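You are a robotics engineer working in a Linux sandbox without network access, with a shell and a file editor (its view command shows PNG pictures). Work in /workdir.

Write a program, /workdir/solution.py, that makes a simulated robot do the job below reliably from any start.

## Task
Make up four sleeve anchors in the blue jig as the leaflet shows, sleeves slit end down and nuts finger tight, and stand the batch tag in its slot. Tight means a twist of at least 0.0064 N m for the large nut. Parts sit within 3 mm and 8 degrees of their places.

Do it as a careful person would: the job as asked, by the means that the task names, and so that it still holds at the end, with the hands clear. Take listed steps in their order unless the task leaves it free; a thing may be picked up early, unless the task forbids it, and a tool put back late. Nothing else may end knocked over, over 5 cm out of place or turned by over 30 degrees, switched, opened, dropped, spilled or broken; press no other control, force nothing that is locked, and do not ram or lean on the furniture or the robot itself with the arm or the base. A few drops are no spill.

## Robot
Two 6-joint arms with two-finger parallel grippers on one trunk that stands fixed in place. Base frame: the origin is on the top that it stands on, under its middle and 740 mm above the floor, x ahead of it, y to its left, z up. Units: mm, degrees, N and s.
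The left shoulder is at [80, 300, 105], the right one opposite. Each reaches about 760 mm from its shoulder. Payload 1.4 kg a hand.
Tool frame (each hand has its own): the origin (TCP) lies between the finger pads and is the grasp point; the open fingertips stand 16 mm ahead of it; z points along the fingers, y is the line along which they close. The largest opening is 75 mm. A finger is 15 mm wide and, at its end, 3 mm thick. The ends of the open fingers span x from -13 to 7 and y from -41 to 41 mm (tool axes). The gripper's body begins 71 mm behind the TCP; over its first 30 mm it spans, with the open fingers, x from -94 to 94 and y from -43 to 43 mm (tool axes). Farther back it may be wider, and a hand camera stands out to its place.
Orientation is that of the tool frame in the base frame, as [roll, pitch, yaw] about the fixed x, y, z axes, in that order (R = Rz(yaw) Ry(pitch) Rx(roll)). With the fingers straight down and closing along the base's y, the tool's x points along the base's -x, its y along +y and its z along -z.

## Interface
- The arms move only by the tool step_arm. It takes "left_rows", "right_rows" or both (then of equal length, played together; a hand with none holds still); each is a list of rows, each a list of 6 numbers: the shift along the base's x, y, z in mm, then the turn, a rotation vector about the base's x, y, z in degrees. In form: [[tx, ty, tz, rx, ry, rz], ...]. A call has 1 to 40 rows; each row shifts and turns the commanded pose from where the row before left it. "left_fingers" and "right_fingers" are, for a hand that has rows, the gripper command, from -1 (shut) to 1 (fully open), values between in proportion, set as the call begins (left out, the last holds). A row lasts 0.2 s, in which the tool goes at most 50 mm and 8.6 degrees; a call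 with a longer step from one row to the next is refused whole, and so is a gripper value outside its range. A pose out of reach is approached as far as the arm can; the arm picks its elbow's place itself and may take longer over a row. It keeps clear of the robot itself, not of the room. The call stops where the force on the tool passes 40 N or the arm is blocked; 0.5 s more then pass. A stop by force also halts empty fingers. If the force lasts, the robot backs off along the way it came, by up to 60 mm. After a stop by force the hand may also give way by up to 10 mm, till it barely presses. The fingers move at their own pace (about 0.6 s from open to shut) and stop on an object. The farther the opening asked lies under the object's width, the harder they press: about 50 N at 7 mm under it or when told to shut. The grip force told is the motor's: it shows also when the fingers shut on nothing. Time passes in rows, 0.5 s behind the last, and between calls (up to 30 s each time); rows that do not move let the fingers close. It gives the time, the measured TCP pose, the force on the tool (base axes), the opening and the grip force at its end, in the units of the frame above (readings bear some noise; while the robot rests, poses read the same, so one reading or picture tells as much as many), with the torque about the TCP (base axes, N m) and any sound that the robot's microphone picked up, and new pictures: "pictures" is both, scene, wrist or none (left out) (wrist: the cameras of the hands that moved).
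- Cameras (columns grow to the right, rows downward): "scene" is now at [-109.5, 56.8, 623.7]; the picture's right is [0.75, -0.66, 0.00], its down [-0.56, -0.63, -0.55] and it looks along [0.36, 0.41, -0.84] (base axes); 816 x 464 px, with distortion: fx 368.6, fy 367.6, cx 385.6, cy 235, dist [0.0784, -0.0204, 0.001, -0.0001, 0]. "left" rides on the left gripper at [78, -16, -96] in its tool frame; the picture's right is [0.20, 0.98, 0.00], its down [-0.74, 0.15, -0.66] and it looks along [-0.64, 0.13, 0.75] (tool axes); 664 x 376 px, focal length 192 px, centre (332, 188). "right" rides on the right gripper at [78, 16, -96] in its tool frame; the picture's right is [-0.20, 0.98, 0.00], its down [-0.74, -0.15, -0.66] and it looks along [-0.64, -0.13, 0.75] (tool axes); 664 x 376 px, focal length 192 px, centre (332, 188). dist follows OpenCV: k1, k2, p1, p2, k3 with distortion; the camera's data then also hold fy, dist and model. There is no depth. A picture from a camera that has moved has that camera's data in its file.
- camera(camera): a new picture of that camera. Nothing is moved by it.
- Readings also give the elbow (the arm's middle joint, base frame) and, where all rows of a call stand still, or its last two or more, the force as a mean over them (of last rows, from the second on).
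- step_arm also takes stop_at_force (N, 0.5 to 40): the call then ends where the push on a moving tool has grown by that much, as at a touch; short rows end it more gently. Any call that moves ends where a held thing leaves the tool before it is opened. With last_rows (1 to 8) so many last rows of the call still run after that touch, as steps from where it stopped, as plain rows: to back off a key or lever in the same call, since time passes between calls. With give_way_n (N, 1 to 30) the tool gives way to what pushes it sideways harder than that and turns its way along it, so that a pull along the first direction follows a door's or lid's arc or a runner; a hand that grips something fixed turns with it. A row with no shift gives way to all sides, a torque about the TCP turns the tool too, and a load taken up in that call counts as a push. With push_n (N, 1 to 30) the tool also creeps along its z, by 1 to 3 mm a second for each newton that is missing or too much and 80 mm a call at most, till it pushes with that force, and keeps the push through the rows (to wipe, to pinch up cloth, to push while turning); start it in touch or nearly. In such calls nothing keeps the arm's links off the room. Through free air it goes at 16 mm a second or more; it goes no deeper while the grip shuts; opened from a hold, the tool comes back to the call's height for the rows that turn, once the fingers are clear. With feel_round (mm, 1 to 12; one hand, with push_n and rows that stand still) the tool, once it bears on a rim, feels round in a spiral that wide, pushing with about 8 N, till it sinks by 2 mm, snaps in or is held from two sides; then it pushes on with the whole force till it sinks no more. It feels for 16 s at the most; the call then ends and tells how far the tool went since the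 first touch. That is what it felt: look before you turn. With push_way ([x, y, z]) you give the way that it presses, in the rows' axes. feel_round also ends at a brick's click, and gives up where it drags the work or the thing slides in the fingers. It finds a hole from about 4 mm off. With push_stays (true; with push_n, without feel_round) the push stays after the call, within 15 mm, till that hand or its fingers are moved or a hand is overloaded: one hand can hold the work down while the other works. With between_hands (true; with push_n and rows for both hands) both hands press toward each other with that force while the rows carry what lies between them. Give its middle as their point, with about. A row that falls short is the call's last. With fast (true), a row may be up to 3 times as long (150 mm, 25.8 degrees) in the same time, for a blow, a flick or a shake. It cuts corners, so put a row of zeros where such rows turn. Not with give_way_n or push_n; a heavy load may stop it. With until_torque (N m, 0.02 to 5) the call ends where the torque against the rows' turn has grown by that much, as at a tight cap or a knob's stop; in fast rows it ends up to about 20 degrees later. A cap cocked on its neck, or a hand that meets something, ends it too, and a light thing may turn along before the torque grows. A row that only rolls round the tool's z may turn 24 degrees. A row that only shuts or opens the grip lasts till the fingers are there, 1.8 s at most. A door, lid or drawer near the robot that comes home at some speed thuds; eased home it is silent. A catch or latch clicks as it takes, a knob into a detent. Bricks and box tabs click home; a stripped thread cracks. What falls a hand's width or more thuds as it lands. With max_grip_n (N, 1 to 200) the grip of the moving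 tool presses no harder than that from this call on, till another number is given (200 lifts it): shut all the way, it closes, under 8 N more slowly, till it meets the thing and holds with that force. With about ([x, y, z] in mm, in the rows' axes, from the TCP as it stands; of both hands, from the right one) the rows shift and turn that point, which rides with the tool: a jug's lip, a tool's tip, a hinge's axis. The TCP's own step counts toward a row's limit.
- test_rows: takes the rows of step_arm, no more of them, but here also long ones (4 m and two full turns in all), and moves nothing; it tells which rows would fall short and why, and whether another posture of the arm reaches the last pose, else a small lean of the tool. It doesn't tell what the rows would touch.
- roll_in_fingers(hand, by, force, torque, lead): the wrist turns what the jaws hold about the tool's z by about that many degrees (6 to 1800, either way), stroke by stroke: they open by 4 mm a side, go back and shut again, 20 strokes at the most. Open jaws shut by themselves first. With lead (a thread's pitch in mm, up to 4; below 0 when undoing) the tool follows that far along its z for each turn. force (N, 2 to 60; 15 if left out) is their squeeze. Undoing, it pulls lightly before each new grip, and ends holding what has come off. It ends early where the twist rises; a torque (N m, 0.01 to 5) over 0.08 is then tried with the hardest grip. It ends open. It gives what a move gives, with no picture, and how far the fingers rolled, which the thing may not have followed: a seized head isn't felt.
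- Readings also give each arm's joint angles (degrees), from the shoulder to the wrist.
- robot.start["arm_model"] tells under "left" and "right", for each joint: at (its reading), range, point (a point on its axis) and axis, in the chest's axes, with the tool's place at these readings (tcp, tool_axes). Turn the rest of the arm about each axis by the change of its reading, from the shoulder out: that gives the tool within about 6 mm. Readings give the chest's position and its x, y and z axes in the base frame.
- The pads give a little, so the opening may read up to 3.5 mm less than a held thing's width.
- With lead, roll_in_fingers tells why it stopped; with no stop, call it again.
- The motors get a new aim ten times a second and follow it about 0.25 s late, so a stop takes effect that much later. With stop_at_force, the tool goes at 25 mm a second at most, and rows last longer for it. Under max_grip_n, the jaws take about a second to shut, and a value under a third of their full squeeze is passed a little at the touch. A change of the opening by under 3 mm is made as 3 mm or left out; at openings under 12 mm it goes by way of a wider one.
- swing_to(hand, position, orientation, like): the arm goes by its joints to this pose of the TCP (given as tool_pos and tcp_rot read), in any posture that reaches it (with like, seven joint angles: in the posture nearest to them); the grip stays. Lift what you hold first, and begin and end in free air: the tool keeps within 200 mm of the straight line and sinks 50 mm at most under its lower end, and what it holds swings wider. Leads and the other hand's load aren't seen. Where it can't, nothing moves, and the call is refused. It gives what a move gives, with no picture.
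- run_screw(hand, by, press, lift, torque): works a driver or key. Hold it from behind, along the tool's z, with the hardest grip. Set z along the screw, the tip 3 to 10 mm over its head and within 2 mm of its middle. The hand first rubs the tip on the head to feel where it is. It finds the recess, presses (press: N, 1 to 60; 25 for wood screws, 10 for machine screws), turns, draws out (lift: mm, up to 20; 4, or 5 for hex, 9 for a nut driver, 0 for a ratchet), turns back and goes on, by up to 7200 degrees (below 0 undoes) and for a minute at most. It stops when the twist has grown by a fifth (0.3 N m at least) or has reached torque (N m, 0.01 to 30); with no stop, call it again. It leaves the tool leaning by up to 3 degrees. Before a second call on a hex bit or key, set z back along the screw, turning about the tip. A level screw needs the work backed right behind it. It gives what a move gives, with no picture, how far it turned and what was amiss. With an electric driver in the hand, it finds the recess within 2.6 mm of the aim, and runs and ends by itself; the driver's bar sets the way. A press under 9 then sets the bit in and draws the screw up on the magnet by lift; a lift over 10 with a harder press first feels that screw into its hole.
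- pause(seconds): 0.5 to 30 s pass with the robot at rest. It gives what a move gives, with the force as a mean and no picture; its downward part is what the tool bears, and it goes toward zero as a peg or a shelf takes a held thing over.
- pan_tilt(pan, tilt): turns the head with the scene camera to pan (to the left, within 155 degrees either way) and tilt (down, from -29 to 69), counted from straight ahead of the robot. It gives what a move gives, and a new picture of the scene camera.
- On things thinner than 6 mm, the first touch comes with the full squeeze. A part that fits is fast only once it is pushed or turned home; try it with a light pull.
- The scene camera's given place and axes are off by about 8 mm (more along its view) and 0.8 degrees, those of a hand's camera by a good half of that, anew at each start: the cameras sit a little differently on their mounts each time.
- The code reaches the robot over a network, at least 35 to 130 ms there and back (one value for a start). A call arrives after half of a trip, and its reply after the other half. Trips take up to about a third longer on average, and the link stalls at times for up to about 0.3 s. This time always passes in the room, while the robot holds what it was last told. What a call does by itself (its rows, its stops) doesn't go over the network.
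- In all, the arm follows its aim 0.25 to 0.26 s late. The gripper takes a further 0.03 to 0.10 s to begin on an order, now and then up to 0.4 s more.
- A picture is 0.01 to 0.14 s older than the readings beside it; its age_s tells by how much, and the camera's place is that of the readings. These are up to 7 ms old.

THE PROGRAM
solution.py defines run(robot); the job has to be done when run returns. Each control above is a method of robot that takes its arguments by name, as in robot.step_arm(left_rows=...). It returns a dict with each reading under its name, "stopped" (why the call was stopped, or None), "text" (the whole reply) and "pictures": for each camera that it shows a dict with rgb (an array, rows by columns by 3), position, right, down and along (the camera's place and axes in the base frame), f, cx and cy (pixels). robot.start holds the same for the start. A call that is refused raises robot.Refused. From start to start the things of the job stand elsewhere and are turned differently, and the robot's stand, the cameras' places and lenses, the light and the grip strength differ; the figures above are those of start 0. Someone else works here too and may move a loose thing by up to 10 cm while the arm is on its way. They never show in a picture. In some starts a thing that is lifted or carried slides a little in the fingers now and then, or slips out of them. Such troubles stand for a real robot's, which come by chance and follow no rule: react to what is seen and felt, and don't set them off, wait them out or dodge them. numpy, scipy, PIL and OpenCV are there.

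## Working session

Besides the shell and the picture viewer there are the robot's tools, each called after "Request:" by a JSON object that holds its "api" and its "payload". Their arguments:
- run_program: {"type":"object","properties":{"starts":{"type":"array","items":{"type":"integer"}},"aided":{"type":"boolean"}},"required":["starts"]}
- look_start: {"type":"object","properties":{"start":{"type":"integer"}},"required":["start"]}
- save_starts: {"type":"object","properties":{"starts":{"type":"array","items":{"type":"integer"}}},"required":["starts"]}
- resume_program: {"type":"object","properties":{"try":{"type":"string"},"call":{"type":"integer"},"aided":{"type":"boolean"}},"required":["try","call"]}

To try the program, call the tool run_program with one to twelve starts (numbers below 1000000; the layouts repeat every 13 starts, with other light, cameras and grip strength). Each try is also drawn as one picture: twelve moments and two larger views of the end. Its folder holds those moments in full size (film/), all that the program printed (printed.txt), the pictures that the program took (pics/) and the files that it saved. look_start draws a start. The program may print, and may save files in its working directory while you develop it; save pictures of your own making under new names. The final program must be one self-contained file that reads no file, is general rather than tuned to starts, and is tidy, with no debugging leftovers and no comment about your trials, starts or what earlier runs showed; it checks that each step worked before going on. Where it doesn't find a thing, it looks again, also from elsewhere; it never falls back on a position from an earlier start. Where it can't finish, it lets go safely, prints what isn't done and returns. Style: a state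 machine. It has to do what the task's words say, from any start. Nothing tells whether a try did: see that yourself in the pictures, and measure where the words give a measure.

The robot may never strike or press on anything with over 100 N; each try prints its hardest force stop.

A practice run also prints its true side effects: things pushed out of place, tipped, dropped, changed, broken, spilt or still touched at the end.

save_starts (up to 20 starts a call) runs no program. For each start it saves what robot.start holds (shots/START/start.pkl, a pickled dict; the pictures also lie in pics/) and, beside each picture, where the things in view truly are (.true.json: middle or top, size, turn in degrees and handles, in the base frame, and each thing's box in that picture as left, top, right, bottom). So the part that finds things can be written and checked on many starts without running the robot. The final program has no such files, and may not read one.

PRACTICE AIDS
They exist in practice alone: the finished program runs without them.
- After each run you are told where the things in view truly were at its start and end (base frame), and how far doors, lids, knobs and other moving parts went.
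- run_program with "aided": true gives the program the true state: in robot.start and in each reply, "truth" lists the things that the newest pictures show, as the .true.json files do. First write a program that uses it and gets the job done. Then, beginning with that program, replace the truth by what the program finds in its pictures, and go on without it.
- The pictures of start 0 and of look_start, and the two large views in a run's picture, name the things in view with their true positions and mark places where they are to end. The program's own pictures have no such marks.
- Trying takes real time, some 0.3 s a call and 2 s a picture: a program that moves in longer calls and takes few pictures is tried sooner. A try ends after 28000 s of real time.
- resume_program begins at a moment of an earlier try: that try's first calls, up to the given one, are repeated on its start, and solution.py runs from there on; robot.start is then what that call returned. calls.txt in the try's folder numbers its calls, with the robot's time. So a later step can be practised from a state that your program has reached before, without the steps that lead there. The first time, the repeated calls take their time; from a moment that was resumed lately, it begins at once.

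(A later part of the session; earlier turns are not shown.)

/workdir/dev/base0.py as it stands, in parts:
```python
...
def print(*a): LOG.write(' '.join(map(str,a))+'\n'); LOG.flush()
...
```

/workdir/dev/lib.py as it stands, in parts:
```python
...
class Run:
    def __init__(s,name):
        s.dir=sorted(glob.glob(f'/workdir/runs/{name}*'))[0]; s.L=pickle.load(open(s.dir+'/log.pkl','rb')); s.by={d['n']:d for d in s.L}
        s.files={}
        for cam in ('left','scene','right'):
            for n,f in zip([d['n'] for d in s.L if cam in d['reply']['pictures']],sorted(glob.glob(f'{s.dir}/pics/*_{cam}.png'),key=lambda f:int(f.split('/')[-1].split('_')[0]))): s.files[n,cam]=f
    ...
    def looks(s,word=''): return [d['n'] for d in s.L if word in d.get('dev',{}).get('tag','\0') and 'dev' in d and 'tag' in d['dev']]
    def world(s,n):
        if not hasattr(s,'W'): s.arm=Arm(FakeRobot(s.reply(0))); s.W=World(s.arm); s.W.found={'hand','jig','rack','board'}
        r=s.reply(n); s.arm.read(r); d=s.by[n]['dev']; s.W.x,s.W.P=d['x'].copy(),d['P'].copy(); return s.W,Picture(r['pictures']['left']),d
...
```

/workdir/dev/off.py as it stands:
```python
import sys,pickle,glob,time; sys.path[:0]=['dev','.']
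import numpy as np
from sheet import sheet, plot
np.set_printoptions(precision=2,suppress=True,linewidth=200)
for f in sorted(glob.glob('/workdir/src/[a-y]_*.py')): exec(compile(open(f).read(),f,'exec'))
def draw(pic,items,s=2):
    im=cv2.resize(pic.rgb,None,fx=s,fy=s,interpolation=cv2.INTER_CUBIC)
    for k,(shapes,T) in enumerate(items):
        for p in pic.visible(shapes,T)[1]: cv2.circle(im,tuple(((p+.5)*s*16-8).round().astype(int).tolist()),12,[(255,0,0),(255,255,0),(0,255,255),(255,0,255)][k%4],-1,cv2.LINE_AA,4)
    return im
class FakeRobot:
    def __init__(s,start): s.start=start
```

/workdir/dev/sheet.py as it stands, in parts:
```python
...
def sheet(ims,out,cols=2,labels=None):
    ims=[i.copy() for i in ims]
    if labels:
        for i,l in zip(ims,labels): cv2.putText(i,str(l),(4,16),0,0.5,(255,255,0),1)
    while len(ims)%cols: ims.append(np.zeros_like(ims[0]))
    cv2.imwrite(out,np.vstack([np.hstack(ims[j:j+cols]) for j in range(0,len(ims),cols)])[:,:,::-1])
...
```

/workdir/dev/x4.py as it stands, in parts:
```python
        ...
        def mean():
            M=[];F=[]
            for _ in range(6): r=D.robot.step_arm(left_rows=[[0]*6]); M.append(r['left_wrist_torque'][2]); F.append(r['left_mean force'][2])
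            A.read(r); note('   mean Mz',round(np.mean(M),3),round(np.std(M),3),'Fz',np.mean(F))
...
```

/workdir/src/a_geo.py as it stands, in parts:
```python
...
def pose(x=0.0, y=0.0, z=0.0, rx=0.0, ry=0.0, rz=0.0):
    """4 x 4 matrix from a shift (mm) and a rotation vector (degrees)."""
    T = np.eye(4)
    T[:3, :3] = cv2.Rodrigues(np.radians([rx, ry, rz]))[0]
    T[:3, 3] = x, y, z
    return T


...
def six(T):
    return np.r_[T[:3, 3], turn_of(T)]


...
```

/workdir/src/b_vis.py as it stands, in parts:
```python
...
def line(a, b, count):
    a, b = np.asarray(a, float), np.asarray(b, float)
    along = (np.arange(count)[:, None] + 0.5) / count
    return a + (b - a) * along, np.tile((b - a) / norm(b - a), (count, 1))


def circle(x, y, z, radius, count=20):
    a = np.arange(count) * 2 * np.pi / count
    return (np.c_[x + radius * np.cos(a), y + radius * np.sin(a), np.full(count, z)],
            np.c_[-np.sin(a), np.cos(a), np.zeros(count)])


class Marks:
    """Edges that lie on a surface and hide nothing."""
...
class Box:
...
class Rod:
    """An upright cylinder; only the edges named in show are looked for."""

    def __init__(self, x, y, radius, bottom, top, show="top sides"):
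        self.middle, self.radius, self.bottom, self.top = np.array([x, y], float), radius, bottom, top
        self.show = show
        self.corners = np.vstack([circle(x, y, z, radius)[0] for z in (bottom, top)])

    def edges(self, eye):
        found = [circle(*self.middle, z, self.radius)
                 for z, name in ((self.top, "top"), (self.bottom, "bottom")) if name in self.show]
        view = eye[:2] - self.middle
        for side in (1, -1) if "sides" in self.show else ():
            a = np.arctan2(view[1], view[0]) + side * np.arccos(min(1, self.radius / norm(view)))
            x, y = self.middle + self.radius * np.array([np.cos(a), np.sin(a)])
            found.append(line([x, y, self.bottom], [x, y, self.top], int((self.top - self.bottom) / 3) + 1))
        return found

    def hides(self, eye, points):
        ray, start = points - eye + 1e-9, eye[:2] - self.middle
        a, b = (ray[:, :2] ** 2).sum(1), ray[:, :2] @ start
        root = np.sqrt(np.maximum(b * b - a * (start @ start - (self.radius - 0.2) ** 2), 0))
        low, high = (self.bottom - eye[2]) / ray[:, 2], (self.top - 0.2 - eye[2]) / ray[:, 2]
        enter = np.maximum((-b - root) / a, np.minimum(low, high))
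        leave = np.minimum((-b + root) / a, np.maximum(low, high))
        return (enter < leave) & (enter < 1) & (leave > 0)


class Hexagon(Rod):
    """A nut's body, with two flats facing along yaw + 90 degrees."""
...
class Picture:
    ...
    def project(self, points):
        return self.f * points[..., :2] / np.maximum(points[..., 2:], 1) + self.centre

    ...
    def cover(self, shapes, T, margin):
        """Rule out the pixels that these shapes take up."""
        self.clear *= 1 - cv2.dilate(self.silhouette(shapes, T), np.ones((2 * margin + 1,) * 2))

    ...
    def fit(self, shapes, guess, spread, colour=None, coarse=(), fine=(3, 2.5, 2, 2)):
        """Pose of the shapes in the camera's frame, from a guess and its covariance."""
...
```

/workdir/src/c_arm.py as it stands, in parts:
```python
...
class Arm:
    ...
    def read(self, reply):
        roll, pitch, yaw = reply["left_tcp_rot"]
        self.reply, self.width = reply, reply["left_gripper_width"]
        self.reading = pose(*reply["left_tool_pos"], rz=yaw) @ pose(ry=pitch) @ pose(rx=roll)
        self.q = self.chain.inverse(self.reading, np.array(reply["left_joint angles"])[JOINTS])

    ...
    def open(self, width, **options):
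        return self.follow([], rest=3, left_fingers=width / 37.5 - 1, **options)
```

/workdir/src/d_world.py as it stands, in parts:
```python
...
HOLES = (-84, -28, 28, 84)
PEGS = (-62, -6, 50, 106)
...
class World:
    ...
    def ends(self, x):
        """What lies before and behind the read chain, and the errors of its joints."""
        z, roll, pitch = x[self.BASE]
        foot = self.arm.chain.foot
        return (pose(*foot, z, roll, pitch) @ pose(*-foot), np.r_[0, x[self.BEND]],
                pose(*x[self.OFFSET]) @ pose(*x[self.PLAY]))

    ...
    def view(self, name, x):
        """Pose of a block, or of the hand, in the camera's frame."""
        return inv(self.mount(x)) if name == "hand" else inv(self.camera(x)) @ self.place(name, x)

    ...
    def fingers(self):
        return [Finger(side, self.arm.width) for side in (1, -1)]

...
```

```bash
cd /workdir && cat > src/e_parts.py <<'E'
# ---------------------------------------------------------------- the parts

# Heights are in mm. foot: in the holder; grip: of the TCP over the part's foot; lift: where the foot
# is clear of the holder; mouth: where it meets the jig or the bolt; seat: where it ends.
Kind = namedtuple("Kind", "name holder spots foot grip widths leans lift mouth seat bulk outline")

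BOLT = Kind("bolt", "rack", [(u, 30) for u in HOLES], 8, 68, (8.5, 13), (20, 24, 28, 32), 112, 35, 8,
            Rod(0, 0, 7, 0, 100, ""),
            [Rod(0, 0, 7.5, 0, 1.5, "bottom"), Rod(0, 0, 5.4, 18, 54.5, "sides"),
             Rod(0, 0, 6, 54.5, 98.5, "sides bottom"), Marks(circle(0, 0, 100, 4.2))])
SLEEVE = Kind("sleeve", "rack", [(u, -30) for u in HOLES], 8, 46, (13, 17), (20, 24, 28, 32), 70, 108, 19,
              Rod(0, 0, 8, 0, 76, ""),
              [Rod(0, 0, 7.9, 0, 76, "top sides bottom"), Marks(circle(0, 0, 76, 6.6))])
WASHER = Kind("washer", "board", [(u, -28) for u in PEGS], 23, 9, (19, 25), (8, 12, 16, 20), 50, 108, 95,
              Rod(0, 0, 12, 0, 2.5, ""),
              [Rod(0, 0, 11.9, 0, 2.4, "top bottom"), Marks(circle(0, 0, 2.4, 6.6))])
NUT = Kind("nut", "board", [(u, 28) for u in PEGS], 14, 17.5, (16.5, 22.5), (0, 4, 8, 12, 16), 45, 108, 97.5,
           Rod(0, 0, 10.8, 0, 10, ""),
           [Hexagon(0, 0, 18.8, 0, 10, 0), Marks(circle(0, 0, 10, 6.3))])
TAG = Kind("tag", "board", [(-120, 0)], 14, 44, (-1, 4), (0, 4, 8, 12), 50, 24, 9,
           Box([-25, -1, 0], [25, 1, 56]),
           [Marks(line([-25, -1, 0], [25, -1, 0], 14), line([-25, -1, 56], [25, -1, 56], 14),
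                  line([-25, 1, 0], [-25, 1, 56], 16), line([25, -1, 0], [25, -1, 56], 16))])
STACK = (BOLT, SLEEVE, WASHER, NUT)


def spread_about(height, shift, turn):
    """Covariance of a part's foot when it may shift, and turn about a point at that height."""
    lever = np.eye(6)
    lever[0, 4], lever[1, 3] = -np.radians(height), np.radians(height)
    return lever @ np.diag(np.r_[shift, turn] ** 2) @ lever.T


def worth(fit):
    """Edge points that were found, less those that were missed."""
    return fit.count * (fit.score - 0.35)


def best_fit(picture, shapes, guesses, spread):
    """Try every guess roughly, then refine the likeliest few."""
    rough = sorted(guesses, key=lambda guess: -worth(picture.fit(shapes, guess, spread, fine=(2.5,))))
    return max((picture.fit(shapes, guess, spread) for guess in rough[:3]), key=worth)
E
cat > dev/t15.py <<'E'
exec(open('/workdir/dev/lib.py').read())
BODY=[Box([-95,-75,-100],[10,75,-66])]
K={k.name:k for k in STACK}
for run in ('009_start0','010_start1'):
    R=Run(run)
    for n in R.looks():
        d=R.by[n]['dev']
        if d.get('held') is None: continue
        w=d['tag'].split(); kind=K.get(w[0],BOLT)
        if w[-1] in('gripped','in','seated'): continue
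        W,pic,d=R.world(n); V=W.view('hand',W.x); pic.cover(W.fingers()+BODY,V,1); held=d['held']
        held=held.copy(); lean=np.degrees(np.arccos(-held[2,2])); held[:3,:3]=pose(ry=lean-180)[:3,:3]
        t0=time.time(); S=spread_about(kind.grip,(.7,.3,1.2),(.5,1.5,.1 if kind is not NUT else 15))
        slides=np.arange(-4,46,2.) if kind in(BOLT,SLEEVE) else np.arange(-2,7,2.)
        fs=[pic.fit(kind.outline,V@held@pose(z=-s),S) for s in slides]; ws=np.array([worth(f) for f in fs]); ds=np.array([six(inv(V@held)@f.pose) for f in fs])
        f=best_fit(pic,kind.outline,[V@held@pose(z=-s) for s in slides],S); e=six(inv(V@held)@f.pose); other=ws[abs(ds[:,2]-e[2])>3]
        print(run,n,d['tag'],'%.2f/%d worth %.0f'%(f.score,f.count,worth(f)),e,'best %.0f'%ws.max(),'other %.0f'%other.max() if len(other) else '')
E
python3 dev/t15.py
```

```text
009_start0 14 bolt lifted 0.67/63 worth 20 [ 0.12  0.1   0.06  0.02 -0.17  0.  ] best 20 other 10
009_start0 17 bolt high 0.82/62 worth 29 [-0.03  0.09 -0.19  0.07  0.05  0.  ] best 29 other 19
009_start0 22 bolt hover 0.74/62 worth 24 [-0.09  0.12 -0.    0.07  0.1  -0.  ] best 24 other 19
009_start0 50 bolt lifted 0.54/82 worth 15 [  0.43  -0.34 -22.06  -0.1   -0.19  -0.  ] best 15 other 5
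009_start0 53 bolt high 0.63/82 worth 23 [  1.04  -0.25 -21.92  -0.04  -0.61   0.  ] best 23 other 12
009_start0 61 bolt hover 0.08/61 worth -16 [ 0.16 -0.02  2.28 -0.01 -0.06  0.  ] best -16 other -20
010_start1 19 bolt out 0.64/42 worth 12 [ 1.01 -0.12 -1.4  -0.06 -0.66 -0.  ] best 12 other 11
010_start1 20 bolt lifted 0.75/41 worth 16 [-0.21  0.03  0.22  0.02  0.11 -0.  ] best 16 other 10
010_start1 21 bolt near 0.89/41 worth 22 [-0.02  0.12  0.52  0.06 -0.01  0.  ] best 22 other 12
010_start1 22 bolt near 0.85/40 worth 20 [-0.33  0.08  1.04  0.01  0.05 -0.  ] best 20 other 11
010_start1 23 bolt high 0.83/40 worth 19 [-0.6   0.09  0.99  0.03  0.25  0.  ] best 19 other 9
010_start1 28 bolt hover 0.76/41 worth 17 [-0.35  0.15  0.64  0.06  0.24 -0.  ] best 17 other 17
010_start1 54 bolt out 0.76/40 worth 16 [ 0.9   0.   -1.42  0.01 -0.6   0.  ] best 16 other 12
010_start1 55 bolt lifted 0.76/39 worth 16 [-0.06 -0.02 -0.03 -0.02 -0.02  0.  ] best 16 other 10
010_start1 56 bolt near 0.77/39 worth 16 [ 0.07  0.04 -0.03  0.04 -0.11  0.  ] best 16 other 7
010_start1 57 bolt near 0.87/39 worth 20 [ 0.01  0.05  0.05  0.05 -0.05 -0.  ] best 20 other 11
010_start1 58 bolt high 0.74/39 worth 15 [-0.05  0.01  0.01  0.01 -0.   -0.  ] best 15 other 11
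010_start1 62 bolt hover 0.79/39 worth 17 [-0.28  0.21  0.02  0.11  0.14 -0.  ] best 17 other 14
010_start1 84 sleeve out 0.83/42 worth 20 [ 0.15 -0.06  0.16 -0.05 -0.14  0.  ] best 20 other 14
010_start1 85 sleeve lifted 0.91/42 worth 23 [ 0.29  0.05  0.24  0.03 -0.27 -0.  ] best 23 other 10
010_start1 86 sleeve near 0.91/42 worth 24 [ 0.39  0.03  0.15  0.02 -0.37  0.  ] best 24 other 11
010_start1 87 sleeve high 0.88/42 worth 22 [ 0.31  0.12  0.18  0.07 -0.31  0.  ] best 22 other 9
010_start1 91 sleeve hover 0.87/42 worth 22 [ 0.27  0.17  0.16  0.12 -0.26 -0.  ] best 22 other 10
010_start1 118 sleeve out 0.82/42 worth 20 [-0.03 -0.09  0.49 -0.07  0.1  -0.  ] best 20 other 9
010_start1 119 sleeve lifted 0.89/42 worth 23 [ 0.28 -0.07  0.43 -0.06 -0.23 -0.  ] best 23 other 9
010_start1 120 sleeve near 0.78/42 worth 18 [ 0.21 -0.03  0.46 -0.04 -0.09  0.  ] best 18 other 6
010_start1 121 sleeve high 0.80/42 worth 19 [ 0.4  -0.03  0.36 -0.02 -0.31 -0.  ] best 19 other 8
010_start1 123 sleeve hover 0.73/42 worth 16 [ 0.17  0.06  0.37  0.04 -0.09  0.  ] best 16 other 10
010_start1 147 washer out 0.91/35 worth 19 [-0.21  0.05 -0.37  0.02 -0.04  0.  ] best 19 other -4
010_start1 148 washer lifted 0.88/34 worth 18 [-0.2   0.05 -0.39  0.01 -0.05  0.  ] best 18 other -3
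010_start1 149 washer near 0.89/35 worth 19 [-0.22  0.06 -0.4   0.02 -0.24  0.  ] best 19 other -6
010_start1 150 washer high 0.89/35 worth 19 [-0.22  0.06 -0.39  0.02 -0.21  0.  ] best 19 other -6
010_start1 153 washer hover 0.82/35 worth 16 [-0.22  0.06 -0.36  0.02 -0.12  0.  ] best 16 other -4
010_start1 174 washer out 0.89/36 worth 19 [ 0.17 -0.04  0.34 -0.01 -0.05 -0.  ] best 19 other -5
010_start1 175 washer lifted 0.87/36 worth 19 [-0.32 -0.04  0.94 -0.01  0.37  0.  ] best 19 other -3
010_start1 176 washer near 0.80/36 worth 16 [0.07 0.05 0.3  0.02 0.03 0.  ] best 16 other -6
010_start1 177 washer high 0.85/36 worth 18 [-0.37  0.01  0.95  0.01  0.35  0.  ] best 18 other -2
010_start1 182 washer hover 0.78/36 worth 15 [0.09 0.04 0.35 0.01 0.12 0.  ] best 15 other -2
010_start1 207 nut out 0.44/49 worth 5 [ 0.05  0.01  0.11  0.01  0.01 -2.38] best 5 other -5
010_start1 208 nut lifted 0.46/48 worth 5 [ 0.07 -0.01  0.1   0.   -0.02 -3.04] best 5 other -3
010_start1 209 nut near 0.59/49 worth 12 [ 0.    0.02  0.1   0.01 -0.09 -3.15] best 12 other -3
010_start1 210 nut high 0.60/49 worth 12 [-0.04  0.04  0.09  0.02 -0.06 -2.99] best 12 other 0
010_start1 213 nut hover 0.54/50 worth 9 [-0.02  0.05  0.15  0.02 -0.08 -4.22] best 9 other -0
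010_start1 238 nut out 0.49/46 worth 7 [ 0.04  0.02  0.23  0.02 -0.03 -2.39] best 7 other -2
010_start1 239 nut lifted 0.50/46 worth 7 [ 0.17 -0.04  0.29 -0.   -0.12 -1.63] best 7 other -4
010_start1 240 nut near 0.56/47 worth 10 [ 0.07  0.02  0.32  0.02 -0.1  -2.92] best 10 other -3
010_start1 241 nut high 0.51/46 worth 8 [ 0.14 -0.01  0.28  0.   -0.2  -2.1 ] best 8 other -1
010_start1 247 nut hover 0.45/46 worth 5 [ 0.21 -0.03  0.34 -0.   -0.1  -1.14] best 5 other -0
```

```bash
cd /workdir && python3 - <<'E'
import re
s=open('src/b_vis.py').read()
s=s.replace('''    def __init__(self, x, y, radius, bottom, top, show="top sides"):
        self.middle, self.radius, self.bottom, self.top = np.array([x, y], float), radius, bottom, top
        self.show = show
''','''    def __init__(self, x, y, radius, bottom, top, show="top sides", flare=0.0):
        self.middle, self.radius, self.bottom, self.top = np.array([x, y], float), radius, bottom, top
        self.show, self.flare = show, flare
''')
s=s.replace('''            x, y = self.middle + self.radius * np.array([np.cos(a), np.sin(a)])
            found.append(line([x, y, self.bottom], [x, y, self.top], int((self.top - self.bottom) / 3) + 1))
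''','''            low, high = self.middle + np.outer([self.radius + self.flare, self.radius], [np.cos(a), np.sin(a)])
            found.append(line([*low, self.bottom], [*high, self.top], int((self.top - self.bottom) / 3) + 1))
''')
s=s.replace('"""An upright cylinder; only the edges named in show are looked for."""','"""An upright cylinder, wider at its foot by flare; only the edges named in show are looked for."""')
open('src/b_vis.py','w').write(s)
E
cat > dev/t16.py <<'E'
exec(open('/workdir/dev/lib.py').read())
BODY=[Box([-95,-75,-100],[10,75,-66])]
R=Run('010_start1'); ims=[]
for n in (197,205,233,236,208,209,240,241):
    W,pic,d=R.world(n); V=W.view('hand',W.x); pic.cover(W.fingers()+BODY,V,1)
    if d['held'] is None:
        i=0 if n<220 else 1; T=W.view('board',W.x)@pose(PEGS[i],28,14); S=spread_about(0,(.7,.7,.3),(.3,.3,1.5))
    else:
        held=d['held'].copy(); held[:3,:3]=pose(ry=-180)[:3,:3]; T=V@held; S=spread_about(17,(.7,.3,1),(.5,1.5,1.5))
    fs=[pic.fit(NUT.outline,T@pose(rz=a),S) for a in range(0,60,5)]
    print(n,d['tag'],np.array([f.score for f in fs]),fs[0].count,(90+13*(3-i))%60)
    f=max(fs,key=worth); c=pic.project(f.pose[:3,3]).astype(int); im=draw(pic,[(NUT.outline,f.pose)],6); ims.append(im[(c[1]-25)*6:(c[1]+35)*6,(c[0]-30)*6:(c[0]+30)*6])
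sheet(ims,'tmp/a.png',4,['']*8)
R=Run('010_start1')
for top,fl in ((18,2.1),(14,2.1),(22,2.1),(18,1.6),(18,2.6),(26,2.1)):
    out=[Rod(0,0,7.5,0,1.5,'bottom'),Rod(0,0,5.4,1.5,top,'sides',fl),Rod(0,0,5.4,top,54.5,'sides')]+BOLT.outline[2:]; sc=[]
    for n in (20,21,22,23,55,56,57,58):
        W,pic,d=R.world(n); V=W.view('hand',W.x); pic.cover(W.fingers()+BODY,V,1); held=d['held'].copy(); held[:3,:3]=pose(ry=20-180)[:3,:3]
        sc.append(pic.fit(out,V@held,spread_about(68,(.7,.3,1.2),(.5,1.5,.1))).score)
    print(top,fl,np.array(sc),np.mean(sc))
E
python3 dev/t16.py
```

```text
197 nut above [0.42 0.37 0.39 0.41 0.47 0.49 0.57 0.65 0.66 0.51 0.42 0.38] 76 9
205 nut around [0.44 0.45 0.42 0.44 0.45 0.48 0.5  0.57 0.58 0.5  0.44 0.43] 76 9
233 nut above [0.44 0.5  0.54 0.52 0.67 0.71 0.66 0.61 0.51 0.51 0.45 0.41] 77 56
236 nut around [0.46 0.47 0.5  0.54 0.65 0.68 0.62 0.57 0.53 0.48 0.45 0.47] 76 56
208 nut lifted [0.42 0.47 0.44 0.48 0.55 0.62 0.67 0.64 0.6  0.52 0.45 0.47] 47 56
209 nut near [0.57 0.65 0.54 0.58 0.7  0.72 0.75 0.73 0.69 0.6  0.53 0.61] 47 56
240 nut near [0.54 0.53 0.54 0.57 0.59 0.65 0.75 0.69 0.57 0.6  0.54 0.54] 46 56
241 nut high [0.52 0.5  0.51 0.56 0.61 0.61 0.68 0.64 0.53 0.57 0.51 0.49] 46 56
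18 2.1 [0.73 0.9  0.88 0.86 0.68 0.8  0.89 0.74] 0.8089528065572591
14 2.1 [0.69 0.85 0.84 0.82 0.67 0.78 0.87 0.76] 0.7844997901328861
22 2.1 [0.76 0.88 0.85 0.82 0.68 0.8  0.85 0.73] 0.7958540724403415
18 1.6 [0.68 0.85 0.83 0.82 0.7  0.76 0.86 0.74] 0.7794496223206534
18 2.6 [0.78 0.89 0.86 0.85 0.7  0.78 0.85 0.73] 0.8055963453946565
26 2.1 [0.74 0.85 0.81 0.78 0.69 0.76 0.81 0.74] 0.7715838804841311
```

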